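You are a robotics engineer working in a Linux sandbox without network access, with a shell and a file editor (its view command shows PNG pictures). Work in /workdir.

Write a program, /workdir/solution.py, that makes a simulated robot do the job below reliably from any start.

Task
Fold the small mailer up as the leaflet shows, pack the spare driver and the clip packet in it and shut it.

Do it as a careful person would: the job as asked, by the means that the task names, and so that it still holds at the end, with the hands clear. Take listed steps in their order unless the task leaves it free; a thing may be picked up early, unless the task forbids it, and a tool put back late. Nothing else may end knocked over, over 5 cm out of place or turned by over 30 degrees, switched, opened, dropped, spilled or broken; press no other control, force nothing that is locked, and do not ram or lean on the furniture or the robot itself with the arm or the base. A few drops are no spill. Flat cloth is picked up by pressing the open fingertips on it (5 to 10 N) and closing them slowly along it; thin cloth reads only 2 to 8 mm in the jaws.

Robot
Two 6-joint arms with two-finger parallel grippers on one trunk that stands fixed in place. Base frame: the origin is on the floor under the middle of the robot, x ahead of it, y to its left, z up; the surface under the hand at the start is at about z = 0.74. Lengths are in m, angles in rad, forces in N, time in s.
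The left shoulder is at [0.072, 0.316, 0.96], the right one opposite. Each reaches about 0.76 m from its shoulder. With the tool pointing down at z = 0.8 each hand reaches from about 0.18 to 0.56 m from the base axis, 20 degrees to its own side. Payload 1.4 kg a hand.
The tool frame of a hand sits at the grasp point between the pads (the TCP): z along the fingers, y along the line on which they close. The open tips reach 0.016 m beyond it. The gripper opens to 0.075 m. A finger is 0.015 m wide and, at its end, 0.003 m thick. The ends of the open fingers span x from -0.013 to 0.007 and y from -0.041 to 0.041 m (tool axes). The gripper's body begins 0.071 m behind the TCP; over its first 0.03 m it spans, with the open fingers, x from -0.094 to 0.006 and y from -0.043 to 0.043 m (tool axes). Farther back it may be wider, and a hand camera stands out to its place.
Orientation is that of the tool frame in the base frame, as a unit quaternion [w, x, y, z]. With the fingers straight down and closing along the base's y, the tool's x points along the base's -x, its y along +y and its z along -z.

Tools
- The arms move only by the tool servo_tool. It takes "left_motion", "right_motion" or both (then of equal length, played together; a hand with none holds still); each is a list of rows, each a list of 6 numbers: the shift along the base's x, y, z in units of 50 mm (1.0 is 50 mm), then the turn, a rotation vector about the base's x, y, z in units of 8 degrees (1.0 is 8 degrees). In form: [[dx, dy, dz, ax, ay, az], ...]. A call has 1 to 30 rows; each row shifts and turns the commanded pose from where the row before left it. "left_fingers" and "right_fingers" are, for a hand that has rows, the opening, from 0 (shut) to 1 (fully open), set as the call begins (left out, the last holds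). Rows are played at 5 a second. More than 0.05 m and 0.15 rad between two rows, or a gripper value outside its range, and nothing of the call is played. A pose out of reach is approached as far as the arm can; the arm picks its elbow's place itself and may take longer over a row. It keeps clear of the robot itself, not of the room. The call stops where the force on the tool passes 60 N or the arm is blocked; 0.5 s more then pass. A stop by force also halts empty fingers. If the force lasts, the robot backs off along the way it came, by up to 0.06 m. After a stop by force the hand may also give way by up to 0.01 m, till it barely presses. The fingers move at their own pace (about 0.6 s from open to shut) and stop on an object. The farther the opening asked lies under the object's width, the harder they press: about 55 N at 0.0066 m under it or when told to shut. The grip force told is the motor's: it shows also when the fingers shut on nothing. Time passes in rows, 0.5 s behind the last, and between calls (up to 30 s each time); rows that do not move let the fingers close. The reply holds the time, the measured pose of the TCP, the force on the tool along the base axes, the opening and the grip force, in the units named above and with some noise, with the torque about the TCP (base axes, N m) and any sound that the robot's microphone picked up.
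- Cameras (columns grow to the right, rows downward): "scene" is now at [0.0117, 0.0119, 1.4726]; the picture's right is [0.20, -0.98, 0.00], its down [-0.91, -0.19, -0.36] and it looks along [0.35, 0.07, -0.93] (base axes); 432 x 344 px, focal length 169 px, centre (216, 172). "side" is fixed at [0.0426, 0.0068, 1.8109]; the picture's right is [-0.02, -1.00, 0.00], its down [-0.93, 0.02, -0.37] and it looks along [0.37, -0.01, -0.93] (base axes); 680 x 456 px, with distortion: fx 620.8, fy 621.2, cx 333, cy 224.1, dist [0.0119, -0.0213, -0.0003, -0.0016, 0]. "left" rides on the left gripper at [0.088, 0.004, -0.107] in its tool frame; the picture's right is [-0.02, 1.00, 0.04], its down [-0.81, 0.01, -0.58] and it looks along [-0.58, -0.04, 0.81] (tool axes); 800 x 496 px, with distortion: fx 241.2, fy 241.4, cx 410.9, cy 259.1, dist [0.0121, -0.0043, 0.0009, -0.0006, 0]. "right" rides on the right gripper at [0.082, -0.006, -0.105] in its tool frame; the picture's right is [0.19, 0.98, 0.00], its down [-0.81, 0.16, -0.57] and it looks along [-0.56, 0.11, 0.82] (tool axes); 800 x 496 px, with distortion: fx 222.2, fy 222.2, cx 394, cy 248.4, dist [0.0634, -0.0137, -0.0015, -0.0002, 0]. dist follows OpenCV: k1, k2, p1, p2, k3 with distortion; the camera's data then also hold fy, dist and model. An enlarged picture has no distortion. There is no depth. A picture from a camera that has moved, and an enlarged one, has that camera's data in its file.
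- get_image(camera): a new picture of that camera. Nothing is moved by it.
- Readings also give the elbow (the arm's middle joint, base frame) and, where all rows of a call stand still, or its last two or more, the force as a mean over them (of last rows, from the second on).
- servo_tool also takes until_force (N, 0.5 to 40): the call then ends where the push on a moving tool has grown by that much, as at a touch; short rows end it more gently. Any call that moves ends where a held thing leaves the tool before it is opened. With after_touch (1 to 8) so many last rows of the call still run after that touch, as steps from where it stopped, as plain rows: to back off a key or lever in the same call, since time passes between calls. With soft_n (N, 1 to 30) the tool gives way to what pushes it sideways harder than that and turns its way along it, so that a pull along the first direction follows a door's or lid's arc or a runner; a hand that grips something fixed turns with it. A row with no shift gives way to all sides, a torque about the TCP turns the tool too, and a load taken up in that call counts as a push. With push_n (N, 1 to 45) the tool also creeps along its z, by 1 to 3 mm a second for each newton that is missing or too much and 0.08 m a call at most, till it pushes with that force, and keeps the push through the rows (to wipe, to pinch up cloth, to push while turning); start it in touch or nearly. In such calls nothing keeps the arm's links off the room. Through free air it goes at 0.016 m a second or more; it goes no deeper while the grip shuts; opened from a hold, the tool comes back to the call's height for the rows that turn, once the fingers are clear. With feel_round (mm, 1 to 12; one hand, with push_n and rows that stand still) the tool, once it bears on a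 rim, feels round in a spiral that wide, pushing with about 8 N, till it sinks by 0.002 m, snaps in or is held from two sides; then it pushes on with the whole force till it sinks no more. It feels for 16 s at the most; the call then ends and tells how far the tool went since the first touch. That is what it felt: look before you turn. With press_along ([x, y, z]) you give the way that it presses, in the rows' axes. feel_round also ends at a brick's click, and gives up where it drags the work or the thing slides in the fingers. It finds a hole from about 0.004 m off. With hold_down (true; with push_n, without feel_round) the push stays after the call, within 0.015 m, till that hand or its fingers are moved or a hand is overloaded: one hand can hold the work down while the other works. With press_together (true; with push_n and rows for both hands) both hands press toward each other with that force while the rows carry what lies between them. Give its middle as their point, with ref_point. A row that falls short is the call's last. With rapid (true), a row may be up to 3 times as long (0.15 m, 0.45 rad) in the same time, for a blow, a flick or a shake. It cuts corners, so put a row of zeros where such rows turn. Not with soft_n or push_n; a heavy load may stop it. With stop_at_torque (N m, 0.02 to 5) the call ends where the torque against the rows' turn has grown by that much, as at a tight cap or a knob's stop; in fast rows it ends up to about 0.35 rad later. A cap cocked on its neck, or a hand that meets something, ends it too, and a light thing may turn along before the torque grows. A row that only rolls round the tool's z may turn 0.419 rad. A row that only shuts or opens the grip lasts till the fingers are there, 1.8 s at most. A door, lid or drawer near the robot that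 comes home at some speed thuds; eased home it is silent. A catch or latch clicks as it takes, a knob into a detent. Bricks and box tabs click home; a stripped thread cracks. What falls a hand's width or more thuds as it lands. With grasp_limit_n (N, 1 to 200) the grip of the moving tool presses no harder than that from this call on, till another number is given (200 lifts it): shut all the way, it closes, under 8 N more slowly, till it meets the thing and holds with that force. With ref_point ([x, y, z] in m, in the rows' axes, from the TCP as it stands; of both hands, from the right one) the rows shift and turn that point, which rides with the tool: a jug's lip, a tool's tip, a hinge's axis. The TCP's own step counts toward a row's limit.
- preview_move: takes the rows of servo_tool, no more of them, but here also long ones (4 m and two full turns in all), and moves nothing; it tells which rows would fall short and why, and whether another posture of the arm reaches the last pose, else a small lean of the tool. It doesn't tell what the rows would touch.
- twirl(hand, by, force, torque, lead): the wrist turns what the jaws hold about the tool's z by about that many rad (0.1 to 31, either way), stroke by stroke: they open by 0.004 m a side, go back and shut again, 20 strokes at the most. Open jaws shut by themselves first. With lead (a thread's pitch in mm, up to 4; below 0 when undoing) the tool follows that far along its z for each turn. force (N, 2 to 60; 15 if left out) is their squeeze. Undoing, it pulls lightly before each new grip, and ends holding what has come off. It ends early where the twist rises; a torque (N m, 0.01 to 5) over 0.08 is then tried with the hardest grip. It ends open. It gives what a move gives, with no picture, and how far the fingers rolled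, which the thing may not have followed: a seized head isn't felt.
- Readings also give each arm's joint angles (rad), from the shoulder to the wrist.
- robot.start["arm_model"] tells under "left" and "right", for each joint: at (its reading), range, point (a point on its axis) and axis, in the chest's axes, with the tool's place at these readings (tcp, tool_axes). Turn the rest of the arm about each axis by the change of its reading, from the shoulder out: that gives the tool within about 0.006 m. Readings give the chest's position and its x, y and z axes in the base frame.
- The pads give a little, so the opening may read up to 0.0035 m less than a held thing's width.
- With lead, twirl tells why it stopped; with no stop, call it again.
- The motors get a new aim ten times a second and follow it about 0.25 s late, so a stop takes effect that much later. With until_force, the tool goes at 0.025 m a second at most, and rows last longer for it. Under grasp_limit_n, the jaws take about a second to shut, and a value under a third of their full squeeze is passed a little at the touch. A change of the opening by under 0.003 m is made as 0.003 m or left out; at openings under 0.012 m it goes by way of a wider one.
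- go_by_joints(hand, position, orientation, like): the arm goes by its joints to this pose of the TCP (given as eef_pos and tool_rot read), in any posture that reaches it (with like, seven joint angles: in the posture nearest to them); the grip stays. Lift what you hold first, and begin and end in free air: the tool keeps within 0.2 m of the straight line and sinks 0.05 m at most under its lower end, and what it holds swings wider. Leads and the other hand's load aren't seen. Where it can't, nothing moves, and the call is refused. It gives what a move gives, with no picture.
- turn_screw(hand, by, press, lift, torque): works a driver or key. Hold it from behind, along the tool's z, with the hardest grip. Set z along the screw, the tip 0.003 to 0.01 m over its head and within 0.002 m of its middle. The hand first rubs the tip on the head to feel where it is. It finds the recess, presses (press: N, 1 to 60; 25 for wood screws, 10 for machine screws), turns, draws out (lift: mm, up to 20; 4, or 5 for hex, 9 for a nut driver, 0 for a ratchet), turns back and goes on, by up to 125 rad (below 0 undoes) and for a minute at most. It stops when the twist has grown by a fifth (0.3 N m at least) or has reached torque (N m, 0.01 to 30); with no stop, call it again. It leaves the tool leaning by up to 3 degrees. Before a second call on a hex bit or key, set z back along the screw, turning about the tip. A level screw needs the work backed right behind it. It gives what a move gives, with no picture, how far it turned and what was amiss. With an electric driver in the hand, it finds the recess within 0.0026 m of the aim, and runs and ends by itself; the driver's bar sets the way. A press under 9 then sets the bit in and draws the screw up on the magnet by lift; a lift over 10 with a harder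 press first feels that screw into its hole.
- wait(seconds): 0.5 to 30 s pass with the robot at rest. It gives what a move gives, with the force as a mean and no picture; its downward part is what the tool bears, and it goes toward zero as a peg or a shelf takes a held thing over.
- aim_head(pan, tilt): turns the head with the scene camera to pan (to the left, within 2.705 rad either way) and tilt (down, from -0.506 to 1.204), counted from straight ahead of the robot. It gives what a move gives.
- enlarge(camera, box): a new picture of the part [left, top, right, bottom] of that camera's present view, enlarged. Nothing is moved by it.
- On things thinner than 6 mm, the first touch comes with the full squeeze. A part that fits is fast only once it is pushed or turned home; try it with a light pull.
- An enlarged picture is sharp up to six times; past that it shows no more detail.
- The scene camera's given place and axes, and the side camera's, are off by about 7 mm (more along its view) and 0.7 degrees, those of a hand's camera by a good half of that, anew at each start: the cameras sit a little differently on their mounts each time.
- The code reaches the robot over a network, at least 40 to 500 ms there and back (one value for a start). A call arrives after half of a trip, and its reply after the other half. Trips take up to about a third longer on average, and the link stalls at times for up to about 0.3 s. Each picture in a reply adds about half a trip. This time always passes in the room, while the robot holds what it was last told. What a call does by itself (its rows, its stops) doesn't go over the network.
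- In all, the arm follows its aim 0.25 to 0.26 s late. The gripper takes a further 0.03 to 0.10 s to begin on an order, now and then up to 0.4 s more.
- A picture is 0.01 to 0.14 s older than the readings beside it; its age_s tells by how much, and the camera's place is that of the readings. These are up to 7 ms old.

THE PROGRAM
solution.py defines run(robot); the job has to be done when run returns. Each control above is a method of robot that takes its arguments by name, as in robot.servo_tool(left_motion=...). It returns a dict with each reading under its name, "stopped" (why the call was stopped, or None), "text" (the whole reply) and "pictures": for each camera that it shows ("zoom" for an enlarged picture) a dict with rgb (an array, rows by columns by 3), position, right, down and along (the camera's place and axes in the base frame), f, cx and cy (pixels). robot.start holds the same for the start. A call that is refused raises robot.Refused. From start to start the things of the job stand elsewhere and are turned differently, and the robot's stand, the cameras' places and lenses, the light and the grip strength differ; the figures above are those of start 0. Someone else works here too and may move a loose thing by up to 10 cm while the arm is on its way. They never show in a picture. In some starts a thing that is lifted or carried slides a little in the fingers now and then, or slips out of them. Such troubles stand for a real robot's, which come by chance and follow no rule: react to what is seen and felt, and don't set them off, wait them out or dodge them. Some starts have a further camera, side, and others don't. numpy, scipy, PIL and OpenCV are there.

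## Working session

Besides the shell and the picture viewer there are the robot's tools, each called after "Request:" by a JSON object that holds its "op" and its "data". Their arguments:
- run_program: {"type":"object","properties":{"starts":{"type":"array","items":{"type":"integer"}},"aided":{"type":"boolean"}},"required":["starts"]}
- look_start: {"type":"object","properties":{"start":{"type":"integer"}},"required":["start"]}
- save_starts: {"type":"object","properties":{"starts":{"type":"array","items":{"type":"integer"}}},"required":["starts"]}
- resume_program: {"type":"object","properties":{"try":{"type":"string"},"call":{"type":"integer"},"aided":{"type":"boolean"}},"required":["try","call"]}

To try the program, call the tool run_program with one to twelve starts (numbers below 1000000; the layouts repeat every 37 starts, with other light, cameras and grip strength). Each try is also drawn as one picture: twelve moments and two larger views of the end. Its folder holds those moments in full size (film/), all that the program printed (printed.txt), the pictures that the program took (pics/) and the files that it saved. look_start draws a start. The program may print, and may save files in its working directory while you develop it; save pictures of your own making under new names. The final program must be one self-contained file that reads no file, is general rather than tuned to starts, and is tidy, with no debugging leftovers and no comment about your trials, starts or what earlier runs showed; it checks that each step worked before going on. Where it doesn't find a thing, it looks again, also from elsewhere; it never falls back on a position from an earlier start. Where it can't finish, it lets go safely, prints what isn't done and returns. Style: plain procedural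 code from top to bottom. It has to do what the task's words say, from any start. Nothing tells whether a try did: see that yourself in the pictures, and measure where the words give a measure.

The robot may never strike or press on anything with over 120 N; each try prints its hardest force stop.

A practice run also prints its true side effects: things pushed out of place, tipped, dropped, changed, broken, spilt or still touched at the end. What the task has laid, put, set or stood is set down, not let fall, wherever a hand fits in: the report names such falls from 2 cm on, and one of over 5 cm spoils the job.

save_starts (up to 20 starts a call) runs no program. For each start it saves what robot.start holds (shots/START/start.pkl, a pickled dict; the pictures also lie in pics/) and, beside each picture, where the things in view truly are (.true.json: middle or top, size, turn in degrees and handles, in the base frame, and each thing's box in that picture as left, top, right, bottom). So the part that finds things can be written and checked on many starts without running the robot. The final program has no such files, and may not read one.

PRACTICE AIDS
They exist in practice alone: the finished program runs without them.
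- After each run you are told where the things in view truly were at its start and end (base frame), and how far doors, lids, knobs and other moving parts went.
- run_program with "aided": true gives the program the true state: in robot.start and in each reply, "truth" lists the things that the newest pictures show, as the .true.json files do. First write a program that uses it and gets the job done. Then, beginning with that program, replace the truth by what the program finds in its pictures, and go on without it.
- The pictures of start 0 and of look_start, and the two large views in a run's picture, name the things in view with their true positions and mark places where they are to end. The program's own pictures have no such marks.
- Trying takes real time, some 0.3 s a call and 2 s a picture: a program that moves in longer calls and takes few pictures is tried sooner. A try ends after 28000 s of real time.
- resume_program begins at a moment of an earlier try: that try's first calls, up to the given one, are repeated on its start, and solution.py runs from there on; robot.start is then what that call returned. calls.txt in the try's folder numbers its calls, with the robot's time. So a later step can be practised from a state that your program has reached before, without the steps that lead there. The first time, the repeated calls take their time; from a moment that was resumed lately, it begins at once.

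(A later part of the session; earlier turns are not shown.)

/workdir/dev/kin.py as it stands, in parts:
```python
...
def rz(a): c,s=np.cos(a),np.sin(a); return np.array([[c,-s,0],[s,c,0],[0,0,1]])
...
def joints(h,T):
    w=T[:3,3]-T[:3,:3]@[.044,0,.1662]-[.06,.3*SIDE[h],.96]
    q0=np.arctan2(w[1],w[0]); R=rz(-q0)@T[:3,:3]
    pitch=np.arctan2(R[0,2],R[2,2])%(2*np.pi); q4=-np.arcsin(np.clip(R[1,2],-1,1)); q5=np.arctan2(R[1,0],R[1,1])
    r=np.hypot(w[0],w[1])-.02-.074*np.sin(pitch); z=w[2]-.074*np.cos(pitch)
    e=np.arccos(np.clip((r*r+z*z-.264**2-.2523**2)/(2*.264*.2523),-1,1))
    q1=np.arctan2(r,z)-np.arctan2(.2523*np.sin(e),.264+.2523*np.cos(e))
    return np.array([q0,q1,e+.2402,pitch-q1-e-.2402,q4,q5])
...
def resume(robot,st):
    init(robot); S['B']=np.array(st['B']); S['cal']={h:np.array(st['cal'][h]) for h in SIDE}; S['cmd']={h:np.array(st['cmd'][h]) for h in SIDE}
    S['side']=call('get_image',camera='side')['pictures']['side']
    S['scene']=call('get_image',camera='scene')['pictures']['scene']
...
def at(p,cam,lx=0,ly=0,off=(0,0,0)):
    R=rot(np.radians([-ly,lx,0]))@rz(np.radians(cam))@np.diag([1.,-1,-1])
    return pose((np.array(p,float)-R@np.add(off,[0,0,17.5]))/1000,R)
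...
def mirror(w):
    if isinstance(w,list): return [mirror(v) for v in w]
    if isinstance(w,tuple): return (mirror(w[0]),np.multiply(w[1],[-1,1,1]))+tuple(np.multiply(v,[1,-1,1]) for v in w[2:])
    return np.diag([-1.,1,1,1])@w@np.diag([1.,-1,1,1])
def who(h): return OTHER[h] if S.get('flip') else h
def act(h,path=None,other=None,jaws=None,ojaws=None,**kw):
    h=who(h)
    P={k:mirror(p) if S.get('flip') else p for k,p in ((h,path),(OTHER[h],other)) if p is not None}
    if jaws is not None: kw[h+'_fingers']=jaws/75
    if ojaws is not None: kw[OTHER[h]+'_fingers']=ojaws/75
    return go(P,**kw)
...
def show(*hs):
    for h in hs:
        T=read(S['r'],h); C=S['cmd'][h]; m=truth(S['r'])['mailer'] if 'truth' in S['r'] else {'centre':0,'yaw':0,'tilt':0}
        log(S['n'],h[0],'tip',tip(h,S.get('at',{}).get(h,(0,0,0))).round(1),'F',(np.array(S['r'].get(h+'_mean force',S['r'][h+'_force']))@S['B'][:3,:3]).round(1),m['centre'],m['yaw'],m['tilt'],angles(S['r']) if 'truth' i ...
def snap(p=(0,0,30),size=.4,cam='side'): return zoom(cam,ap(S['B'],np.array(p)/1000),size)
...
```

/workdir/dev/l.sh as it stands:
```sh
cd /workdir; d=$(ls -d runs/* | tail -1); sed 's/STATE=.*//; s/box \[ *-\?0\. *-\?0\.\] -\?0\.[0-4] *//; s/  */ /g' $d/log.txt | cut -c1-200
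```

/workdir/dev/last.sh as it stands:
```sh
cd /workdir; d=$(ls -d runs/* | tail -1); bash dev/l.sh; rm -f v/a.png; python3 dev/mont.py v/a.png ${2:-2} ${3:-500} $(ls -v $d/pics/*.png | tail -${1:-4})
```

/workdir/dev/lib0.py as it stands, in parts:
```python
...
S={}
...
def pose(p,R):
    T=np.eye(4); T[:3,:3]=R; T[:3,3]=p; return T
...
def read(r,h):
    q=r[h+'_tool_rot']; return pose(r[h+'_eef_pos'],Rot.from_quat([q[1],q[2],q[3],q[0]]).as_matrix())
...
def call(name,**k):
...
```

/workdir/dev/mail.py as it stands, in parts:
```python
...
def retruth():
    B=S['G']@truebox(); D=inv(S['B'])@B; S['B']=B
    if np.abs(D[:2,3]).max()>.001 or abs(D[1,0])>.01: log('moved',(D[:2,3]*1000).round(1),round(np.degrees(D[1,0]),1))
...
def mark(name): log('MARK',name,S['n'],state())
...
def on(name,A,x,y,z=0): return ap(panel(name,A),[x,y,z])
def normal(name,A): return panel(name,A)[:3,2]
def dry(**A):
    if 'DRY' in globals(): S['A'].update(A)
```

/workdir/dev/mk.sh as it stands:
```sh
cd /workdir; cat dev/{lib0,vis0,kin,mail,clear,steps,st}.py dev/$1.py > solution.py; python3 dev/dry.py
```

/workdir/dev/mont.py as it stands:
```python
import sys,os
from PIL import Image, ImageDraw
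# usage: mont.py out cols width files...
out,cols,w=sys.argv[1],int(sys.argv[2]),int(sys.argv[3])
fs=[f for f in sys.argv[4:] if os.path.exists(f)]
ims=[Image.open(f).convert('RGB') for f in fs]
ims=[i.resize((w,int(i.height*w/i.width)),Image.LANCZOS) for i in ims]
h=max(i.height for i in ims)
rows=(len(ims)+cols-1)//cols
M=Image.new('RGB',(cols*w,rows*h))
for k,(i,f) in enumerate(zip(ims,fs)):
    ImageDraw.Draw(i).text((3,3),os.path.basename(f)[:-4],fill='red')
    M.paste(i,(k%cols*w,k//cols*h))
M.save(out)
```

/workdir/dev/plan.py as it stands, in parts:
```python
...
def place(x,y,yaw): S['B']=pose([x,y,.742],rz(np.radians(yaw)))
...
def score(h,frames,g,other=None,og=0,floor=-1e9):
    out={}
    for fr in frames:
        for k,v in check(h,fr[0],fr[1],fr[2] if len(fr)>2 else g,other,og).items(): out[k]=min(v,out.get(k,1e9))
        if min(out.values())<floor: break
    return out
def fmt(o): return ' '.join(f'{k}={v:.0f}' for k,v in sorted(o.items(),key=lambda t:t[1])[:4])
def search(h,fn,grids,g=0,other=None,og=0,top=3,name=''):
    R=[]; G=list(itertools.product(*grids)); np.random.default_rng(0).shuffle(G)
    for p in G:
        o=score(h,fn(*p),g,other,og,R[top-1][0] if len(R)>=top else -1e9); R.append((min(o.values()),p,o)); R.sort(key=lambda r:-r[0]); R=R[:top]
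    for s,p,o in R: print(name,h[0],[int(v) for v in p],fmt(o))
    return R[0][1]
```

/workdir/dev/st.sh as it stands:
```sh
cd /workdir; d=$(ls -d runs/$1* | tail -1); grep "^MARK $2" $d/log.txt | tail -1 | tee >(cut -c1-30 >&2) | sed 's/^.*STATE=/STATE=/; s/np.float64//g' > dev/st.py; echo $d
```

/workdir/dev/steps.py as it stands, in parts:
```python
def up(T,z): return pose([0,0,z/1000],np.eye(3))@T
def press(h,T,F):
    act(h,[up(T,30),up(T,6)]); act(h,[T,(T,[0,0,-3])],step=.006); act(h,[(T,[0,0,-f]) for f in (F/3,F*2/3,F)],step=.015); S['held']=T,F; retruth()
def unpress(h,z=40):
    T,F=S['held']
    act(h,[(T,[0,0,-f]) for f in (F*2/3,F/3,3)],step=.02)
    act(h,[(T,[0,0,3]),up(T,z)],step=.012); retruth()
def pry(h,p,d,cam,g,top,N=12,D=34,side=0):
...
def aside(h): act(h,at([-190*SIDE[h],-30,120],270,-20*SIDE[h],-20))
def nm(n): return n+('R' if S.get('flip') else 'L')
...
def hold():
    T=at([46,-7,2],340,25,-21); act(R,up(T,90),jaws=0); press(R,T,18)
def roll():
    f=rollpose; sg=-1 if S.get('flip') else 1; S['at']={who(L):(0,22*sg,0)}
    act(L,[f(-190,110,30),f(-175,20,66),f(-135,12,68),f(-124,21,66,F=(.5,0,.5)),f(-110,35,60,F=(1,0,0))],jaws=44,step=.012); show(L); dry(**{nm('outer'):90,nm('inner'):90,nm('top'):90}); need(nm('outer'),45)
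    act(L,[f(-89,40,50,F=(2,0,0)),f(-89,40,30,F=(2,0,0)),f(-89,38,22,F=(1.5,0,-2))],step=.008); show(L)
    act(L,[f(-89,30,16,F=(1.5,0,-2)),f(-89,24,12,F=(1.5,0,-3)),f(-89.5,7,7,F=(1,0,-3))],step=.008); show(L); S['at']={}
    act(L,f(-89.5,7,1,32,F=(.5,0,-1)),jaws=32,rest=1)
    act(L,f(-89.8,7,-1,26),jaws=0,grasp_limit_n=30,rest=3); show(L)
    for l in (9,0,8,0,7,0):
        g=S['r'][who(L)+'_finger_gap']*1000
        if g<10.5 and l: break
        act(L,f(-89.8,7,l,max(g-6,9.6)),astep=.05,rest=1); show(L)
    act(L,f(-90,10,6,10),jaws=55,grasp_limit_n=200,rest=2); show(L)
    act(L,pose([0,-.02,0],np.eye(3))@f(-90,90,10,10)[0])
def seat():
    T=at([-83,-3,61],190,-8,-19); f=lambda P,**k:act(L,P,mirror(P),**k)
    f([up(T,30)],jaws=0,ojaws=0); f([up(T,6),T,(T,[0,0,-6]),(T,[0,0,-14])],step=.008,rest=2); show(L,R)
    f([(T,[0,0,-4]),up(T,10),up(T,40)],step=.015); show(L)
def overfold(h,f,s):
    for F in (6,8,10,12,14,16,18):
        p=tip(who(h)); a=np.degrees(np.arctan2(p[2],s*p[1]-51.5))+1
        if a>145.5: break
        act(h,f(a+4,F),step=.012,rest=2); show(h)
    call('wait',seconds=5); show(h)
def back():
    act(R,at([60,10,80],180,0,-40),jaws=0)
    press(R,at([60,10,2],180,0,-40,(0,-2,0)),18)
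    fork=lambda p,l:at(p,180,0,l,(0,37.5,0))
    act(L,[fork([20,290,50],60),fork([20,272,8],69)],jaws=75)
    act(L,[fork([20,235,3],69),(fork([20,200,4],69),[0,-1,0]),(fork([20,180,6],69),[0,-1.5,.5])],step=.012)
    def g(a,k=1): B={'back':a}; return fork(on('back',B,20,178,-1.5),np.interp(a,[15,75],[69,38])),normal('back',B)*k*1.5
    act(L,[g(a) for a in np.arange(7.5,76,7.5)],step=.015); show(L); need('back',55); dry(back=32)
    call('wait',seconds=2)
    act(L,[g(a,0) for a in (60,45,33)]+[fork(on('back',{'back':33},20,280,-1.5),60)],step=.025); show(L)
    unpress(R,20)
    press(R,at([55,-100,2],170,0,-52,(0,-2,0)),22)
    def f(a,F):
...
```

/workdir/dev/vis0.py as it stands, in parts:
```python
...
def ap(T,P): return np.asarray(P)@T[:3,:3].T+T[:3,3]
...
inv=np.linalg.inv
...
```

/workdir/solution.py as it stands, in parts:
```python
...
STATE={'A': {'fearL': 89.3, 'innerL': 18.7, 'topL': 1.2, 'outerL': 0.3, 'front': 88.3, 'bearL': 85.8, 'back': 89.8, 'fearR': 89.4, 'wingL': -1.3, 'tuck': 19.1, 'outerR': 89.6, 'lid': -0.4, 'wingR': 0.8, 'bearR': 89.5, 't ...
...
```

```bash
cd /workdir/dev; python3 - <<'E'
import json,glob
t=json.load(open(glob.glob('/workdir/shots/14/pics/*side.true.json')[0]))
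for x in (t if isinstance(t,list) else t['things'])[:20]:
    if 'wing' in x['name'] or 'tuck' in x['name']: print(x)
E
cat > p3.py <<'E'
exec(open('plan.py').read()); exec(open('steps.py').read())
A=dict(front=88,back=90,tuck=105,fearR=90,bearR=90,fearL=90,bearL=90,outerL=90,topL=90,innerL=90,outerR=90,topR=90,innerR=90)
for xc in (.40,.43,.46):
  place(xc,0,-90)
  for cam in (0,180):
    for lx in (-60,-70,-80,-90):
      fr=[(at(on('wingL',dict(A,wingL=a),-77-32,152,-2),cam,lx,0,(0,37.5*(1 if cam==0 else -1),0)),dict(A,wingL=a+20),75) for a in (0,45,90,135)]
      print(xc,cam,lx,fmt(score('left',fr,75)),'|',joints('left',S['B']@at([-45,51.5,100],cam,lx,0)).round(2))
  for cam in (0,180):
    for lx in (-20,-35,-50):
      fr=[(at(on('tuck',dict(A,tuck=a),-20,209+35,-2),cam,lx,0,(0,37.5*(1 if cam==0 else -1),0)),dict(A,tuck=a+20),75) for a in (0,45,90,135)]
      print('tuck',xc,cam,lx,fmt(score('left',fr,75,at([45,51.5,100],0,80,0),3)))
E
python3 p3.py
```

```text
{'name': 'small mailer left lid wing', 'centre': [0.335, -0.044, 0.742], 'handles': [[0.313, -0.04, 0.742]], 'moves': 'turns', 'axis': [-0.25, 0.97, 0.0], 'pivot': [0.356, -0.041, 0.742], 'now': 0.0, 'shut_open': [90.0, 0.0], 'box': [328, 307, 369, 330]}
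0.4 0 -60 J=18 f:wingL=46 b:wingL=51 b:table=66 | [-0.19  0.77  1.86  0.2   1.02 -1.93]
0.4 0 -70 J=9 b:table=44 f:wingL=48 plate=230 | [-0.17  0.85  1.91 -0.05  1.18 -2.04]
0.4 0 -80 J=-19 b:table=24 f:wingL=50 plate=214 | [-0.17  0.96  1.97 -0.55  1.33 -2.34]
0.4 0 -90 J=-109 | [-0.18  1.25  1.92 -1.6   1.39 -3.14]
0.4 180 -60 f:tuck=6 b:lid=32 f:wingL=39 J=50 | [-0.29  0.59  1.82  0.27  0.98  1.03]
0.4 180 -70 f:tuck=15 J=32 b:lid=39 f:wingL=44 | [-0.24  0.62  1.91  0.02  1.15  0.94]
0.4 180 -80 J=14 b:table=23 f:wingL=48 f:tuck=49 | [-0.21  0.69  2.03 -0.43  1.3   0.69]
0.4 180 -90 J=-2 b:table=-1 f:wingL=70 plate=183 | [-0.18  0.92  2.08 -1.43  1.39  0.  ]
tuck 0.4 0 -20 J=4 b:lid=37 f:tuck=48 b:tuck=60
tuck 0.4 0 -35 J=7 b:wingL=21 f:tuck=32 b:tuck=51
tuck 0.4 0 -50 b:wingL=-0 J=7 f:tuck=11 b:tuck=44
tuck 0.4 180 -20 J=-9 b:lid=53 f:tuck=70 arm=73
tuck 0.4 180 -35 J=36 b:tuck=45 f:tuck=48 arm=75
tuck 0.4 180 -50 b:lid=31 f:tuck=44 b:wingL=49 b:tuck=54
0.43 0 -60 J=20 f:wingL=46 b:lid=51 b:wingL=62 | [-0.17  0.85  1.69  0.31  1.02 -1.91]
0.43 0 -70 J=12 b:table=44 f:wingL=48 plate=228 | [-0.16  0.92  1.74  0.08  1.19 -2.01]
0.43 0 -80 J=-16 b:table=24 f:wingL=50 plate=218 | [-0.16  1.01  1.81 -0.4   1.34 -2.31]
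0.43 0 -90 J=-109 | [-0.17  1.27  1.78 -1.48  1.4  -3.14]
0.43 180 -60 f:tuck=6 b:lid=32 f:wingL=39 J=49 | [-0.27  0.69  1.64  0.37  0.99  1.06]
0.43 180 -70 f:tuck=15 J=32 b:lid=39 f:wingL=44 | [-0.23  0.71  1.75  0.13  1.16  0.98]
0.43 180 -80 J=14 b:table=23 f:wingL=48 f:tuck=49 | [-0.19  0.76  1.87 -0.31  1.31  0.73]
0.43 180 -90 J=-2 b:table=-1 f:wingL=70 plate=203 | [-0.17  0.97  1.94 -1.33  1.4   0.  ]
tuck 0.43 0 -20 J=6 b:lid=37 f:tuck=48 b:tuck=60
tuck 0.43 0 -35 J=10 b:wingL=21 f:tuck=32 b:tuck=51
tuck 0.43 0 -50 b:wingL=-0 J=9 f:tuck=11 b:tuck=44
tuck 0.43 180 -20 J=-9 b:lid=53 f:tuck=70 arm=73
tuck 0.43 180 -35 J=-2 b:tuck=45 f:tuck=65 arm=75
tuck 0.43 180 -50 b:lid=31 f:tuck=44 b:wingL=49 b:tuck=54
0.46 0 -60 J=21 f:wingL=46 b:lid=51 b:wingL=62 | [-0.16  0.94  1.5   0.43  1.02 -1.89]
0.46 0 -70 J=14 b:table=44 f:wingL=48 plate=213 | [-0.15  1.    1.55  0.21  1.19 -1.98]
0.46 0 -80 J=-12 b:table=24 f:wingL=50 plate=204 | [-0.15  1.08  1.63 -0.26  1.34 -2.27]
0.46 0 -90 J=-109 | [-0.16  1.32  1.62 -1.37  1.41 -3.14]
0.46 180 -60 f:tuck=6 b:lid=32 f:wingL=39 J=49 | [-0.26  0.79  1.45  0.49  0.99  1.09]
0.46 180 -70 f:tuck=15 J=31 b:lid=39 f:wingL=44 | [-0.21  0.8   1.56  0.25  1.16  1.01]
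0.46 180 -80 J=14 b:table=23 f:wingL=48 f:tuck=49 | [-0.18  0.84  1.69 -0.18  1.32  0.76]
0.46 180 -90 J=-3 b:table=-1 f:wingL=70 plate=219 | [-0.16  1.02  1.78 -1.23  1.41  0.  ]
tuck 0.46 0 -20 J=-9 b:lid=37 f:tuck=64 b:tuck=72
tuck 0.46 0 -35 J=12 b:wingL=21 f:tuck=32 b:tuck=51
tuck 0.46 0 -50 b:wingL=-0 f:tuck=11 J=12 b:tuck=44
tuck 0.46 180 -20 J=-9
tuck 0.46 180 -35 J=-9 b:tuck=45 f:tuck=65 arm=75
tuck 0.46 180 -50 J=20 b:lid=31 f:tuck=44 b:wingL=49
```

```bash
cd /workdir/dev; python3 - <<'E'
s=open('steps.py').read()
a=s.index('def seat():'); b=s.index('def overfold')
s=s[:a]+'''def seat():
    T=at([-84,-3,62],230,-10,-19)
    act(L,up(T,30),jaws=0); act(L,[up(T,6),T,(T,[0,0,-6]),(T,[0,0,-14])],step=.008,rest=2); show(L)
    act(L,[(T,[0,0,-4]),up(T,10),up(T,40)],step=.015); show(L)
def slide(T,d): return T@pose([0,0,-d/1000],np.eye(3))
GRIP=at([-45,51.5,105],0,-60,0)
def grip():
    H=mirror(GRIP); act(R,[at([190,0,170],230,40,-10),slide(H,120)],jaws=40); act(R,H,step=.02); act(R,H,jaws=0,rest=2); show(R)
def flap(n,x,y,cam,lx,F):
    H=mirror(GRIP); s=1 if cam==0 else -1; k=n if n=='tuck' else nm('wing')
    def pt(a,z=-4): return on(n,{'back':90,n:a},x,y,z)
    def f(a,k=1,z=-4): return at(pt(a,z),cam,lx,0,(0,39*s,0)),normal(n,{'back':90,n:a})*F*k,(0,39*s,0)
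    def g(a,k=1): return H,-f(a,k)[1],ap(inv(H),pt(a)/1000)*1000-[0,0,16]
    act(L,[slide(f(0,0,-15)[0],60)],jaws=75); act(L,f(0,0,-15),step=.02)
    for a in (30,60,90,120,150):
        dry(**{k:a+20}); act(L,[f(a-b) for b in (20,10,0)],[g(a-b) for b in (20,10,0)],step=.012); show(L,R)
    P=at(pt(180,0)-[0,3,0],cam,lx,0); dry(**{k:180})
    for w in (60,45,30,15): act(L,(at(pt(150+(75-w)/4),cam,lx,0,(0,(w/2+1.5)*s,0)),f(150)[1]),g(150),jaws=w)
    show(L,R); act(L,P,H,jaws=0,rest=2); show(L,R)
    call('wait',seconds=4); show(L); dry(**{k:100})
    return P
'''+s[b:]
open('steps.py','w').write(s)
E
cat > f16.py <<'E'
def run(robot):
    resume(robot,STATE); S['flip']=False
    aside(R); seat(); aside(L); S['flip']=True; retruth(); seat(); aside(L); S['flip']=False; retruth(); mark('seat')
    grip(); act(L,at([-150,20,260],200,-40,0)); P=flap('tuck',-20,209+34,180,-50,4); snap((0,40,100),.5)
    act(L,pose([0,-.025,0],np.eye(3))@P,jaws=75); show(L)
    act(L,[at(p,180,-50,0,(0,-39,0)) for p in ([-20,15,135],[-20,10,165],[-40,10,200],[-150,20,220])]); show(L); mark('tuck'); snap((0,40,100),.5)
E
cd ..; bash dev/mk.sh f16
```

```text
HIT 303 left {'b:tuck': (-4, 0)}
HIT 304 left {'b:tuck': (-11, 0)}
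HIT 305 left {'b:tuck': (-11, 1)}
HIT 307 right {'b:tuck': (-4, 0)}
HIT 308 right {'b:tuck': (-11, 0)}
HIT 309 right {'b:tuck': (-11, 1)}
REACH 312 right 0 -0.0 [ 0.17  0.73  1.94  0.01 -0.96  2.05]
HIT 312 right {'b:wingR': (-7, 0)}
REACH 313 right 0 -0.0 [ 0.17  0.73  1.94  0.01 -0.96  2.05]
HIT 313 right {'f:wingR': (-1, 0), 'b:wingR': (-7, 0)}
REACH 314 left 0 -0.2 [-0.18  0.83  0.56  1.73  0.69  1.18]
REACH 315 left 0 -0.09 [-0.29  1.12  0.24  1.61  0.85  1.35]
REACH 316 left 0 -0.09 [-0.38  1.19  0.24  1.44  0.83  1.22]
REACH 317 right 0 -0.07 [ 0.15  0.73  1.92 -0.02 -0.93  2.12]
HIT 317 right {'f:wingR': (-1, 0), 'b:wingR': (-7, 2)}
REACH 318 right 0 -0.06 [ 0.15  0.72  1.92 -0.03 -0.98  2.11]
HIT 318 right {'f:wingR': (-1, 0), 'b:wingR': (-7, 2)}
REACH 319 right 0 -0.04 [ 0.16  0.71  1.92 -0.03 -1.03  2.09]
HIT 319 right {'f:wingR': (-1, 0), 'b:wingR': (-7, 2)}
REACH 320 right 0 -0.01 [ 0.17  0.71  1.93 -0.02 -1.06  2.06]
HIT 320 right {'f:wingR': (-1, 0), 'b:wingR': (-7, 2)}
REACH 321 right 0 0.01 [ 0.18  0.72  1.94  0.01 -1.06  2.04]
HIT 321 right {'f:tuck': (-1, 2), 'b:wingR': (-7, 2)}
HIT 322 right {'f:wingR': (-1, 0), 'b:wingR': (-7, 0)}
HIT 323 right {'f:wingR': (-1, 0), 'b:wingR': (-7, 0)}
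HIT 324 right {'f:wingR': (-1, 0), 'b:wingR': (-7, 0)}
HIT 325 left {'f:lid': (-1, 0)}
HIT 325 right {'f:wingR': (-1, 0), 'b:wingR': (-7, 0)}
REACH 326 right 0 -0.0 [ 0.17  0.73  1.94  0.01 -0.96  2.05]
HIT 326 left {'f:tuck': (-1, 0), 'f:lid': (-1, 0)}
HIT 326 right {'f:wingR': (-1, 0), 'b:wingR': (-7, 0)}
HIT 329 left {'f:tuck': (-1, 0)}
REACH 330 left 3 -0.08 [-0.13  0.9   0.67  1.61  0.86  1.61]
HIT 330 left {'f:tuck': (-1, 1)}
calls 331
```

```bash
cd /workdir/dev; cat > p3.py <<'E'
exec(open('plan.py').read()); exec(open('steps.py').read())
A=dict(front=88,back=90,tuck=17,fearR=90,bearR=90,fearL=90,bearL=90,outerL=90,topL=90,innerL=90,outerR=90,topR=90,innerR=90)
H=at([52,51.5,105],180,55,0)
for xc in (.41,.45):
  place(xc,0,-90)
  for a in (0,45,90,135,170):
    search('left',lambda x,c,lx,ly:[((at(on('tuck',dict(A,tuck=a),x,209+34,-4),c,lx,ly),normal('tuck',dict(A,tuck=a))*4),dict(A,tuck=a))],[(-40,-20),range(150,391,20),range(-70,-19,10),range(-60,11,15)],0,H,3,top=2,name=f'{xc} {a}')
  search('left',lambda c,lx,ly:[((at([-84,-3,64],c,lx,ly),[0,0,-14]),A)],[range(150,391,20),range(-30,1,10),range(-30,1,10)],top=3,name='seat')
E
python3 p3.py
```

```text
0.41 0 l [-40, 290, -70, -30] f:tuck=19 b:wingL=39 J=54 arm=113
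0.41 0 l [-20, 290, -70, -30] f:tuck=19 b:tuck=30 J=59 arm=98
0.41 45 l [-20, 330, -20, 0] f:tuck=29 J=32 b:tuck=57 arm=101
0.41 45 l [-40, 330, -20, 0] f:tuck=29 J=33 b:tuck=64 arm=116
0.41 90 l [-40, 310, -20, -15] f:tuck=46 b:tuck=69 J=82 arm=106
0.41 90 l [-20, 310, -20, -15] f:tuck=46 b:tuck=64 J=82 arm=90
0.41 135 l [-40, 270, -20, -45] f:tuck=50 b:lid=71 J=86 arm=94
0.41 135 l [-20, 270, -20, -45] f:tuck=50 b:lid=68 arm=76 J=91
0.41 170 l [-20, 210, -20, -60] f:tuck=48 b:outerL=61 arm=68 J=80
0.41 170 l [-40, 210, -20, -60] f:tuck=48 b:lid=65 J=73 arm=87
seat l [170, -10, -30] f:topL=52 b:tuck=55 J=80 plate=81
seat l [150, -30, -20] f:topL=51 b:wingL=55 J=58 plate=69
seat l [170, 0, -30] f:topL=51 b:tuck=55 plate=90 J=95
0.45 0 l [-40, 290, -70, -30] f:tuck=19 b:wingL=39 J=52 arm=112
0.45 0 l [-20, 290, -70, -30] f:tuck=19 b:tuck=30 J=56 arm=97
0.45 45 l [-20, 330, -30, 0] f:tuck=28 J=36 b:tuck=51 arm=99
0.45 45 l [-40, 330, -30, 0] f:tuck=28 J=36 b:tuck=60 arm=115
0.45 90 l [-40, 310, -20, -15] f:tuck=46 b:tuck=69 J=75 arm=106
0.45 90 l [-20, 310, -20, -15] f:tuck=46 b:tuck=64 J=74 arm=90
0.45 135 l [-40, 270, -20, -45] f:tuck=50 b:lid=71 arm=94 J=101
0.45 135 l [-20, 270, -20, -45] f:tuck=50 b:lid=68 arm=76 J=106
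0.45 170 l [-20, 210, -20, -60] f:tuck=48 b:outerL=61 arm=68 J=92
0.45 170 l [-40, 210, -20, -60] f:tuck=48 b:lid=65 J=86 arm=87
seat l [170, -10, -30] f:topL=52 b:tuck=55 J=93 plate=117
seat l [150, -30, -20] f:topL=51 J=53 b:wingL=55 plate=107
seat l [170, 0, -30] f:topL=51 b:tuck=55 J=97 plate=126
```

```bash
cd /workdir/dev; python3 - <<'E'
s=open('steps.py').read()
s=s.replace("T=at([-84,-3,62],230,-10,-19)","T=at([-84,-3,62],200,-10,-25)")
s=s.replace("GRIP=at([-45,51.5,105],0,-60,0)","GRIP=at([-52,51.5,105],0,-55,0)")
s=s.replace("def flap(n,x,y,cam,lx,F):",'''TUCK=((290,-70,-20),(290,-55,-12),(280,-40,-20),(270,-30,-45),(260,-25,-55))
def tuck():
    H=mirror(GRIP)
    def pt(a,z=-4): return on('tuck',{'back':90,'tuck':a},-20,209+35,z)
    def f(a,k=1,z=-4): return at(pt(a,z),*[np.interp(a,[10,45,90,135,170],v) for v in zip(*TUCK)]),normal('tuck',{'back':90,'tuck':a})*4*k
    def g(a,k=1): return H,-f(a,k)[1],ap(inv(H),pt(a)/1000)*1000-[0,0,16]
    act(L,[at([-140,0,230],280,-55,-20),up(f(5,0,-12)[0],45)],jaws=0); act(L,f(5,0,-12),step=.02)
    for a in (30,60,90,120,150,175):
        dry(tuck=a); act(L,[f(a-b) for b in (20,10,0)],[g(a-b) for b in (20,10,0)],step=.012); show(L,R)
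    call('wait',seconds=5); show(L,R); snap((0,40,100),.5); dry(tuck=100)
    act(L,[f(a,0) for a in (160,140,120,100,80,60)],H,step=.02); show(L,R)
    act(L,at([-140,0,230],280,-55,-20))
def flap(n,x,y,cam,lx,F):''')
open('steps.py','w').write(s)
E
cat > f16.py <<'E'
def run(robot):
    resume(robot,STATE); S['flip']=False
    aside(R); seat(); aside(L); S['flip']=True; retruth(); seat(); aside(L); S['flip']=False; retruth(); mark('seat')
    grip(); STATE['B']=S['B']=S['G']@pose([.42,0,S['tz']],rz(-np.pi/2)); act(R,mirror(GRIP),rest=2); show(R); mark('grip')
    tuck(); mark('tuck'); snap((0,40,100),.5)
E
cd ..; bash dev/mk.sh f16 | grep -v "right {'f:wingR"
```

```text
HIT 312 right {'b:wingR': (1, 0)}
HIT 314 right {'f:lid': (0, 0), 'b:wingR': (1, 0), 'f:wingR': (-1, 0)}
HIT 316 left {'f:tuck': (-1, 0)}
HIT 317 left {'f:tuck': (-1, 2)}
HIT 318 left {'f:tuck': (-1, 2)}
HIT 325 left {'f:tuck': (-1, 3)}
calls 327
```

Request:
{"op": "resume_program", "data": {"try": "060_start14", "call": 300, "aided": true}}

```text
start 14: the program ran to its end; ended at 650 s after 27 calls; force stops 0; side effects: spares lid is still touched; spares right dust is still touched; picture: runs/061_start14/film.png
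truly, at the start (base frame, m): small mailer middle [0.47, -0.174, 0.742], turned 15.0 degrees; spare driver middle [0.607, 0.267, 0.75], turned -141.0 degrees; small mailer inside top [0.469, -0.17, 0.743], turned 15.0 degrees; clip packet middle [0.373, -0.358, 0.748], turned -50.0 degrees; small mailer left outer wall middle [0.357, -0.204, 0.742], turned to -0.0 degrees (shut 90.0, open 0.0); small mailer left wall top middle [0.325, -0.212, 0.742], turned to -0.0 degrees (shut 90.0, open 0.0); small mailer left front ear middle [0.387, -0.278, 0.742], turned to -0.0 degrees (shut 90.0, open 0.0); small mailer left inner wall middle [0.295, -0.22, 0.742], turned to -0.0 degrees (shut 90.0, open 0.0); small mailer left back ear middle [0.346, -0.125, 0.742], turned to 0.0 degrees (shut 90.0, open 0.0); small mailer front wall middle [0.491, -0.252, 0.742], turned to 0.0 degrees (shut 90.0, open 0.0); small mailer back wall middle [0.45, -0.096, 0.742], turned to -0.0 degrees (shut 90.0, open 0.0); small mailer left lid wing middle [0.335, -0.044, 0.742], turned to 0.0 degrees (shut 90.0, open 0.0); small mailer lid middle [0.43, -0.02, 0.742], turned to -0.0 degrees (shut 90.0, open 0.0); small mailer right front ear middle [0.594, -0.223, 0.742], turned to -0.0 degrees (shut 90.0, open 0.0); small mailer right outer wall middle [0.584, -0.144, 0.742], turned to -0.0 degrees (shut 90.0, open 0.0); small mailer right back ear middle [0.554, -0.07, 0.742], turned to 0.0 degrees (shut 90.0, open 0.0)
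truly, at the end (base frame, m): small mailer middle [0.425, 0.0, 0.742], turned -90.0 degrees; spare driver middle [0.607, 0.267, 0.75], turned -141.0 degrees; small mailer inside top [0.429, 0.0, 0.743], turned -90.0 degrees; clip packet middle [0.373, -0.358, 0.748], turned -50.0 degrees; small mailer right lid wing middle [0.477, -0.098, 0.85], turned to -0.1 degrees (shut 90.0, open 0.0); small mailer lid middle [0.477, 0.0, 0.85], turned to 0.3 degrees (shut 90.0, open 0.0); small mailer tuck flap middle [0.451, 0.0, 0.898], turned to 93.6 degrees (shut 90.0, open 0.0); small mailer right wall top middle [0.425, -0.085, 0.8], turned to 83.3 degrees (shut 90.0, open 0.0); small mailer right inner wall middle [0.425, -0.081, 0.773], turned to 95.9 degrees (shut 90.0, open 0.0); small mailer right outer wall middle [0.425, -0.089, 0.771], turned to 89.5 degrees (shut 90.0, open 0.0); small mailer back wall middle [0.477, 0.0, 0.771], turned to 89.8 degrees (shut 90.0, open 0.0); small mailer left lid wing middle [0.478, 0.098, 0.85], turned to -1.2 degrees (shut 90.0, open 0.0); small mailer front wall middle [0.373, 0.0, 0.771], turned to 88.5 degrees (shut 90.0, open 0.0); small mailer left wall top middle [0.426, 0.085, 0.801], turned to 70.0 degrees (shut 90.0, open 0.0); small mailer left inner wall middle [0.426, 0.08, 0.774], turned to 105.6 degrees (shut 90.0, open 0.0); small mailer left outer wall middle [0.426, 0.089, 0.771], turned to 89.6 degrees (shut 90.0, open 0.0)
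truly, parts that move: small mailer left outer wall turns from 90 (shut) to 0 (open) degrees: -0 at the start, -0 to 90.4 on the way, 89.6 at the end; small mailer left wall top turns from 90 (shut) to 0 (open) degrees: -0 at the start, -0 to 98.7 on the way, 70 at the end; small mailer left front ear turns from 90 (shut) to 0 (open) degrees: -0 at the start, -0 to 90.1 on the way, 89.5 at the end; small mailer left inner wall turns from 90 (shut) to 0 (open) degrees: -0 at the start, -0 to 109.2 on the way, 105.6 at the end; small mailer left back ear turns from 90 (shut) to 0 (open) degrees: 0 at the start, 0 to 90 on the way, 89.5 at the end; small mailer front wall turns from 90 (shut) to 0 (open) degrees: 0 at the start, 0 to 88.5 on the way, 88.5 at the end; small mailer back wall turns from 90 (shut) to 0 (open) degrees: -0 at the start, -0 to 89.8 on the way, 89.8 at the end; small mailer left lid wing turns from 90 (shut) to 0 (open) degrees: 0 at the start, -1.3 to 0 on the way, -1.2 at the end
```

```bash
cd /workdir; bash dev/last.sh 2 2 500
```

```text
304 l [-84.3 -5.8 61.5] F[-0.4 -0.6 14. ] g0.0 fearL=89.5 innerL=108.1 topL=70.3 outerL=89.8 front=87.9 bearL=89.5 back=89.7 fearR=89.4 wingL=-1.3 tuck=17.0 outerR=89.5 lid=-1.1 wingR=0.8 bearR=89.5 t
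305 l [-84.7 -3.9 99.7] F[-0.9 -0.3 -0.7] g0.0 
308 r [85.1 -5.5 61. ] F[ 0.1 0.1 12.7] g0.0 
309 r [ 83.8 0.7 103.8] F[-0.7 1.3 -0.6] g0.0 
MARK seat 310 
313 r [ 52.3 56.4 113. ] F[0.1 0.4 0.5] g2.1 box [0. 4.] 0.1 1 lid=1.3
314 r [ 53.3 58.2 113.4] F[ 0.3 -2.2 1.2] g2.1 box [1. 7.] -0.3 lid=0.6
MARK grip 314 
317 l [-22.1 34.1 186.2] F[-1.6 1.9 1.1] g0.0 r [ 53.8 58.7 112.6] F[ 0. -3.9 -1.6] g2.1 box [-1. 7.] 0.0 tuck=46.2
318 l [-22.6 27.6 180.7] F[-1.1 3.5 3. ] g0.0 r [ 53.2 57.4 112.3] F[ 1.8 -3.9 -0.5] g2.1 box [-1. 5.] 0.5 tuck=58.1
319 l [-22.8 20.8 160.5] F[-1.4 -1.7 2.2] g0.0 r [ 51.4 56.3 112.6] F[ 0.3 -2.5 -2.9] g2.1 box [-1. 5.] 0.6 tuck=89.2
320 l [-23.6 24.2 142.7] F[-0.4 1.7 3.8] g0.0 r [ 51.2 55.3 113. ] F[ 0.5 1.6 -0.8] g2.1 box [-0. 3.] 0.3 tuck=118.5
321 l [-25.1 34. 131.7] F[-2.8 -3. 3.1] g0.0 r [ 51.7 55.8 113.6] F[ 1. 5.2 -0.6] g2.1 box [0. 4.] 0.1 tuck=141.0
322 l [-21.3 48.1 132.1] F[-1.2 -5.7 2.2] g0.0 r [ 51.7 58.4 113.9] F[-1.7 5.6 0.6] g2.1 box [-1. 7.] -1.1 2 tuck=158.3 lid=2.1
323 l [-21.2 48.1 132.1] F[-1.3 -5.6 1.9] g0.0 r [ 51.8 58.5 113.8] F[-0.1 5. 0.8] g2.1 box [-1. 7.] -1.1 2 
325 l [-19.9 22.5 178.9] F[-0.5 -4.9 0. ] g0.0 r [ 52.4 57. 113.4] F[ 1. -1.4 2.9] g2.1 box [0. 5.] -0.2 1 tuck=93.6 lid=1.0
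MARK tuck 326 
```

View /workdir/v/a.png

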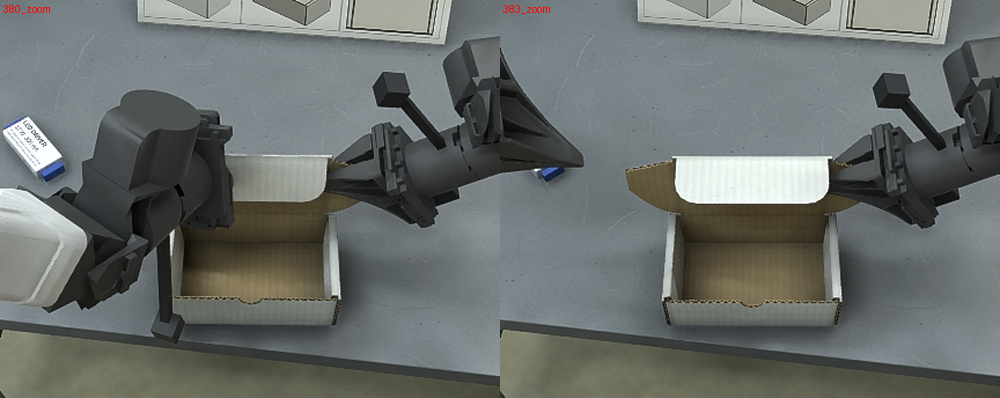

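```bash
cd /workdir; for r in 059 060; do sed 's/STATE=.*//; s/  */ /g' runs/${r}_start14/log.txt | tail -16 | cut -c1-170; echo; done
```

```text
249 r [95.6 -1.4 15.2] F[ 4.8 -4.1 1.6] g30.7 box [ 0. -0.] 0.0 innerR=58.7
ARMS 250 0 -23 cmd 0 -23
250 r [78.6 -0.9 14.9] F[ 4.9 -2.7 2.2] g22.1 box [-0. 0.] 0.1 fearR=94.8 outerR=90.6 bearR=95.2 topR=81.3 innerR=83.6
251 r [84.6 0.6 15.7] F[-4.4 3.6 3.2] g10.1 box [-0. 0.] 0.1 fearR=89.5 outerR=89.9 bearR=89.5 topR=68.4 innerR=111.4
ARMS 252 0 -17 cmd 0 -17
252 r [85.1 -0.8 15.8] F[ 3.6 -1. 1.6] g9.5 box [-0. 0.] 0.1 topR=76.0 innerR=104.3
253 r [85. 0.5 15.2] F[-4.6 3.2 0.7] g9.5 box [-0. 0.] 0.1 outerR=89.8 topR=72.4 innerR=107.7
ARMS 254 0 -17 cmd 0 -17
254 r [85.4 -0.8 15.1] F[ 3.4 -1.1 1.5] g9.5 box [-0. 0.] 0.3 outerR=90.4 topR=78.6 innerR=101.8
255 r [85.3 1. 15. ] F[-2.7 3.1 1.1] g9.5 box [-0. 0.] 0.3 outerR=89.8 topR=74.5 innerR=105.7
ARMS 256 0 1 cmd 0 1
256 r [85. -0.4 14. ] F[ 1.6 -1.4 1.8] g8.8 box [-0. 0.] 0.3 topR=77.8 innerR=102.6
MARK shut 256 
257 r [85.3 -1.6 13.1] F[-1.3 1.1 -1.2] g59.2 box [-0. 0.] 0.3 innerR=101.1
258 r [ 83. -21. 93.9] F[-0.2 -0.1 -0.2] g59.2 box [-0. 0.] 0.3 
MARK roll 260 

moved [3.3 1.8] -2.6
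290 l [-109.9 -2.2 37.6] F[-1.8 -0.3 -2.7] g44.3 box [ 0. -0.] 0.1 innerL=20.8 topL=55.7 outerL=68.1 front=86.4 bearL=87.6
291 l [-88.1 -3.4 40.7] F[-1.4 -0.3 -0.2] g44.3 box [ 0. -0.] 0.1 fearL=90.0 innerL=27.5 topL=72.8 outerL=90.4 bearL=90.0
ARMS 292 2 9 cmd 2 7
292 l [-88.3 -5.1 8.5] F[-1.1 -1.9 1.8] g44.3 box [ 0. -0.] 0.1 innerL=43.3 topL=98.7
ARMS 293 0 6 cmd 0 4
ARMS 294 0 6 cmd 0 6
294 l [-76.7 -5.3 9. ] F[-3.2 -0.6 -0.3] g22.9 box [ 0. -0.] 0.0 innerL=81.0 topL=83.3
295 l [-83.4 -4.5 10.1] F[5.2 3.4 2.5] g11.5 box [ 0. -1.] 0.0 1 innerL=108.9 topL=69.3 outerL=89.8
ARMS 296 0 14 cmd 0 14
296 l [-83.8 -6. 9.3] F[-1.6 -0.9 -0.5] g9.7 box [ 0. -1.] -0.0 
297 l [-85.1 -6.2 10.4] F[ 1.3 1.9 -1. ] g55.2 box [ 0. -0.] -0.0 
moved [3.2 2.5] -2.6
MARK roll 300 
ARMS 301 0 -26 cmd 0 -17
TEXT 301 left hand out of reach, approached as far as the arm can: row 10 (row 10: the arm would meet the other arm; short by 0.002 m and 0.087 rad)
```

```bash
cd /workdir/dev; python3 - <<'E'
s=open('steps.py').read()
s=s.replace('''    for l in (9,0,8,0,7,0):
        g=S['r'][who(L)+'_finger_gap']*1000
        if g<10.5 and l: break
        act(L,f(-89.8,7,l,max(g-6,9.6)),astep=.05,rest=1); show(L)
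''','''    for l in (9,0,8,0,7,0):
        g=S['r'][who(L)+'_finger_gap']*1000
        if g<9.3 and l: break
        act(L,f(-89.8,9,l,max(g-6,9.6)),astep=.05,rest=1,jaws=0,grasp_limit_n=30 if g>12 else 45); show(L)
    act(L,f(-89.8,9,0,9.6),jaws=0,grasp_limit_n=8,rest=2); show(L)
    act(L,[f(-89.8,6,-2,9.6,F=(0,0,-F)) for F in (8,18)],step=.012,rest=2); show(L)
    act(L,f(-89.8,6,0,9.6,F=(0,0,-3)),step=.02)
''')
s=s.replace("act(L,f(-89.8,7,-1,26),jaws=0","act(L,f(-89.8,9,-1,26),jaws=0")
s=s.replace("act(h,[up(T,30),up(T,6)]); act(h,[T","act(h,[slide(T,30),slide(T,7)]); act(h,[T")
s=s.replace("act(h,[(T,[0,0,3]),up(T,z)],step=.012)","act(h,[(T,[0,0,3]),up(slide(T,z-10),10)],step=.012)")
s=s.replace("act(R,up(T,90),jaws=0); press(R,T,18)","act(R,slide(T,100),jaws=0); press(R,T,18)")
s=s.replace("T=at([46,-7,2],340,25,-21)","T=at([42,-4,2],340,25,-21)")
open('steps.py','w').write(s)
E
cat > f17.py <<'E'
def run(robot):
    resume(robot,STATE); S['flip']=False
    hold(); roll(); unpress(R,90); aside(L); aside(R); mark('roll')
E
cd ..; bash dev/st.sh 060 crease; bash dev/mk.sh f17
```

```text
runs/060_start14
HIT 288 right {'f:innerR': (-1, 1), 'f:topR': (0, 1)}
HIT 289 right {'f:innerR': (-1, 0), 'f:front': (-1, 0)}
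HIT 290 right {'f:innerR': (-1, 0)}
HIT 291 left {'f:innerL': (-1, 4), 'f:outerL': (-1, 4), 'f:topL': (-1, 4)}
ARMS 293 2 0 cmd 2 0
HIT 293 left {'b:tuck': (5, 2)}
ARMS 294 0 -3 cmd 0 -4
HIT 294 left {'f:outerL': (-1, 0), 'b:tuck': (3, 0)}
ARMS 295 0 -3 cmd 0 -3
HIT 295 left {'f:innerL': (-1, 0), 'b:tuck': (2, 0)}
ARMS 296 0 5 cmd 0 5
HIT 296 left {'f:fearL': (-1, 0), 'b:tuck': (2, 0), 'f:outerL': (-1, 0)}
ARMS 297 0 3 cmd 1 13
HIT 297 left {'f:fearL': (-1, 0), 'b:tuck': (1, 0), 'f:topL': (-1, 0), 'f:outerL': (-1, 1)}
ARMS 298 0 6 cmd 0 11
HIT 298 left {'f:outerL': (-1, 0), 'b:tuck': (1, 0), 'f:fearL': (-1, 0)}
ARMS 299 0 14 cmd 0 14
HIT 299 left {'b:tuck': (2, 0)}
HIT 301 right {'f:innerR': (-1, 0)}
HIT 302 right {'f:innerR': (-1, 0)}
calls 304MARK crease 285 STATE={'A': {'
```

```bash
cd /workdir; sed -i 's/T=at(\[42,-4,2\],340,25,-21)/T=at([38,0,2],345,25,-20)/' dev/steps.py; bash dev/mk.sh f17 | grep -v "left {"
```

```text
HIT 289 right {'b:front': (7, 0)}
HIT 290 right {'b:front': (7, 0)}
ARMS 293 2 -3 cmd 2 -3
ARMS 294 0 -6 cmd 0 -7
ARMS 295 0 -6 cmd 0 -6
ARMS 296 0 2 cmd 0 2
ARMS 297 0 0 cmd 1 8
ARMS 298 0 3 cmd 0 7
ARMS 299 0 11 cmd 0 11
HIT 301 right {'b:front': (7, 0)}
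HIT 302 right {'b:front': (7, 0)}
calls 304
```

Request:
{"op": "resume_program", "data": {"try": "060_start14", "call": 285, "aided": true}}

```text
start 14: the program ran to its end; ended at 603 s after 23 calls; force stops 0; side effects: none; picture: runs/062_start14/film.png
truly, at the start (base frame, m): small mailer middle [0.47, -0.174, 0.742], turned 15.0 degrees; spare driver middle [0.607, 0.267, 0.75], turned -141.0 degrees; small mailer inside top [0.469, -0.17, 0.743], turned 15.0 degrees; clip packet middle [0.373, -0.358, 0.748], turned -50.0 degrees; small mailer left outer wall middle [0.357, -0.204, 0.742], turned to -0.0 degrees (shut 90.0, open 0.0); small mailer left wall top middle [0.325, -0.212, 0.742], turned to -0.0 degrees (shut 90.0, open 0.0); small mailer left front ear middle [0.387, -0.278, 0.742], turned to -0.0 degrees (shut 90.0, open 0.0); small mailer left inner wall middle [0.295, -0.22, 0.742], turned to -0.0 degrees (shut 90.0, open 0.0); small mailer left back ear middle [0.346, -0.125, 0.742], turned to 0.0 degrees (shut 90.0, open 0.0); small mailer front wall middle [0.491, -0.252, 0.742], turned to 0.0 degrees (shut 90.0, open 0.0); small mailer back wall middle [0.45, -0.096, 0.742], turned to -0.0 degrees (shut 90.0, open 0.0); small mailer left lid wing middle [0.335, -0.044, 0.742], turned to 0.0 degrees (shut 90.0, open 0.0); small mailer lid middle [0.43, -0.02, 0.742], turned to -0.0 degrees (shut 90.0, open 0.0); small mailer right front ear middle [0.594, -0.223, 0.742], turned to -0.0 degrees (shut 90.0, open 0.0); small mailer right outer wall middle [0.584, -0.144, 0.742], turned to -0.0 degrees (shut 90.0, open 0.0); small mailer right back ear middle [0.554, -0.07, 0.742], turned to 0.0 degrees (shut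 90.0, open 0.0)
truly, at the end (base frame, m): small mailer middle [0.424, -0.003, 0.742], turned -92.0 degrees; spare driver middle [0.607, 0.267, 0.75], turned -141.0 degrees; small mailer inside top [0.428, -0.004, 0.743], turned -92.0 degrees; clip packet middle [0.373, -0.358, 0.748], turned -50.0 degrees; small mailer right lid wing middle [0.474, -0.103, 0.85], turned to 0.8 degrees (shut 90.0, open 0.0); small mailer left lid wing middle [0.483, 0.092, 0.85], turned to -1.3 degrees (shut 90.0, open 0.0); small mailer right wall top middle [0.421, -0.089, 0.8], turned to 82.7 degrees (shut 90.0, open 0.0); small mailer left wall top middle [0.427, 0.082, 0.801], turned to 77.2 degrees (shut 90.0, open 0.0); small mailer right front ear middle [0.391, -0.087, 0.77], turned to 89.4 degrees (shut 90.0, open 0.0); small mailer left front ear middle [0.398, 0.083, 0.77], turned to 89.4 degrees (shut 90.0, open 0.0); small mailer right outer wall middle [0.421, -0.092, 0.771], turned to 89.5 degrees (shut 90.0, open 0.0); small mailer left outer wall middle [0.428, 0.085, 0.771], turned to 89.6 degrees (shut 90.0, open 0.0); small mailer right inner wall middle [0.421, -0.085, 0.773], turned to 96.6 degrees (shut 90.0, open 0.0); small mailer left inner wall middle [0.427, 0.078, 0.773], turned to 101.9 degrees (shut 90.0, open 0.0); small mailer left back ear middle [0.457, 0.081, 0.77], turned to 89.4 degrees (shut 90.0, open 0.0); small mailer lid middle [0.479, -0.005, 0.85], turned to -0.5 degrees (shut 90.0, open 0.0)
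truly, parts that move: small mailer left outer wall turns from 90 (shut) to 0 (open) degrees: -0 at the start, -0 to 90.4 on the way, 89.6 at the end; small mailer left wall top turns from 90 (shut) to 0 (open) degrees: -0 at the start, -0 to 99 on the way, 77.2 at the end; small mailer left front ear turns from 90 (shut) to 0 (open) degrees: -0 at the start, -0 to 90 on the way, 89.4 at the end; small mailer left inner wall turns from 90 (shut) to 0 (open) degrees: -0 at the start, -0 to 112.1 on the way, 101.9 at the end; small mailer left back ear turns from 90 (shut) to 0 (open) degrees: 0 at the start, 0 to 90 on the way, 89.4 at the end; small mailer front wall turns from 90 (shut) to 0 (open) degrees: 0 at the start, 0 to 88.7 on the way, 88.7 at the end; small mailer back wall turns from 90 (shut) to 0 (open) degrees: -0 at the start, -0 to 89.8 on the way, 88.7 at the end; small mailer left lid wing turns from 90 (shut) to 0 (open) degrees: 0 at the start, -1.3 to 0 on the way, -1.3 at the end
```

```bash
cd /workdir; bash dev/l.sh
```

```text
291 l [-109.2 -1.9 36.9] F[-0.7 0.4 -1.4] g44.3 fearL=89.3 innerL=20.4 topL=56.1 outerL=69.0 front=88.6 bearL=87.7 back=89.8 fearR=89.4 wingL=-1.3 tuck=17.0 outerR=89.5 lid=-0.7 wingR=0.8 bearR=89.5 t
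292 l [-88.6 -3.5 41.9] F[-1.4 -1.8 0.5] g44.3 fearL=90.0 innerL=26.9 topL=71.0 outerL=90.4 bearL=90.0
ARMS 293 2 1 cmd 2 0
293 l [-88.7 -4.4 10.5] F[-1.2 -2. 2.7] g44.3 innerL=42.6 topL=99.0
ARMS 294 0 -3 cmd 0 -4
ARMS 295 0 -3 cmd 0 -3
295 l [-76.5 -4.8 10.1] F[-3. -1.3 0.3] g24.1 innerL=74.8 topL=87.6
296 l [-83.9 -3.6 11.8] F[5.3 4.4 1.5] g12.2 innerL=107.6 topL=69.8 outerL=89.7
ARMS 297 0 6 cmd 0 6
297 l [-83.7 -5.2 11.1] F[-4.2 -2.8 0.1] g10.3 innerL=108.4
298 l [-85. -4.1 13. ] F[7.1 2.6 1.2] g9.7 box [-0. -1.] -0.1 1 innerL=112.1 topL=67.8 back=88.6
ARMS 299 0 6 cmd 0 6
299 l [-85.3 -5.4 11.1] F[-2.4 -2.9 1.2] g8.6 box [-1. -0.] 0.1 innerL=108.3 topL=71.9
ARMS 300 0 6 cmd 0 6
300 l [-85.1 -5.4 11.3] F[-1.1 -1.3 1.2] g9.0 box [-1. -0.] 0.1 
ARMS 301 0 3 cmd 1 12
301 l [-83.8 -3.1 13.6] F[-0.5 -1.2 20.3] g9.2 box [-1. -0.] 0.1 innerL=104.0 topL=76.3
ARMS 302 0 6 cmd 0 10
ARMS 303 0 15 cmd 0 15
303 l [-83.6 -4.3 11.1] F[ 1.1 1.1 -0.8] g54.6 box [-1. -0.] 0.1 innerL=101.9 topL=77.2 outerL=89.6
MARK roll 308 
```

```bash
cd /workdir/dev; python3 - <<'E'
s=open('steps.py').read()
s=s.replace('''    act(L,f(-89.8,9,0,9.6),jaws=0,grasp_limit_n=8,rest=2); show(L)
    act(L,[f(-89.8,6,-2,9.6,F=(0,0,-F)) for F in (8,18)],step=.012,rest=2); show(L)
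    act(L,f(-89.8,6,0,9.6,F=(0,0,-3)),step=.02)
    act(L,f(-90,10,6,10),jaws=55,grasp_limit_n=200,rest=2); show(L)
''','''    unpress(R,90); aside(R)
    for l in (-8,-16):
        act(L,f(-89.8,9,l,9.6,F=(l*-.4,0,-4)),astep=.05,rest=1); show(L)
    act(L,f(-90,10,-4,10),jaws=55,grasp_limit_n=200,rest=2); show(L)
''')
s=s.replace("grasp_limit_n=30 if g>12 else 45","grasp_limit_n=30 if g>15 else 50")
open('steps.py','w').write(s)
E
cat > f17.py <<'E'
def run(robot):
    resume(robot,STATE); S['flip']=False
    hold(); roll(); retruth(); seat(); aside(L); mark('seat')
E
cd ..; bash dev/mk.sh f17 | grep -v "left {"
```

```text
HIT 289 right {'b:front': (7, 0)}
HIT 290 right {'b:front': (7, 0)}
ARMS 293 2 -3 cmd 2 -3
ARMS 294 0 -6 cmd 0 -7
ARMS 295 0 -6 cmd 0 -6
ARMS 296 0 -6 cmd 2 0
HIT 296 right {'b:front': (7, 0)}
ARMS 297 0 -6 cmd 0 -9
HIT 297 right {'b:front': (7, 0)}
calls 306
```

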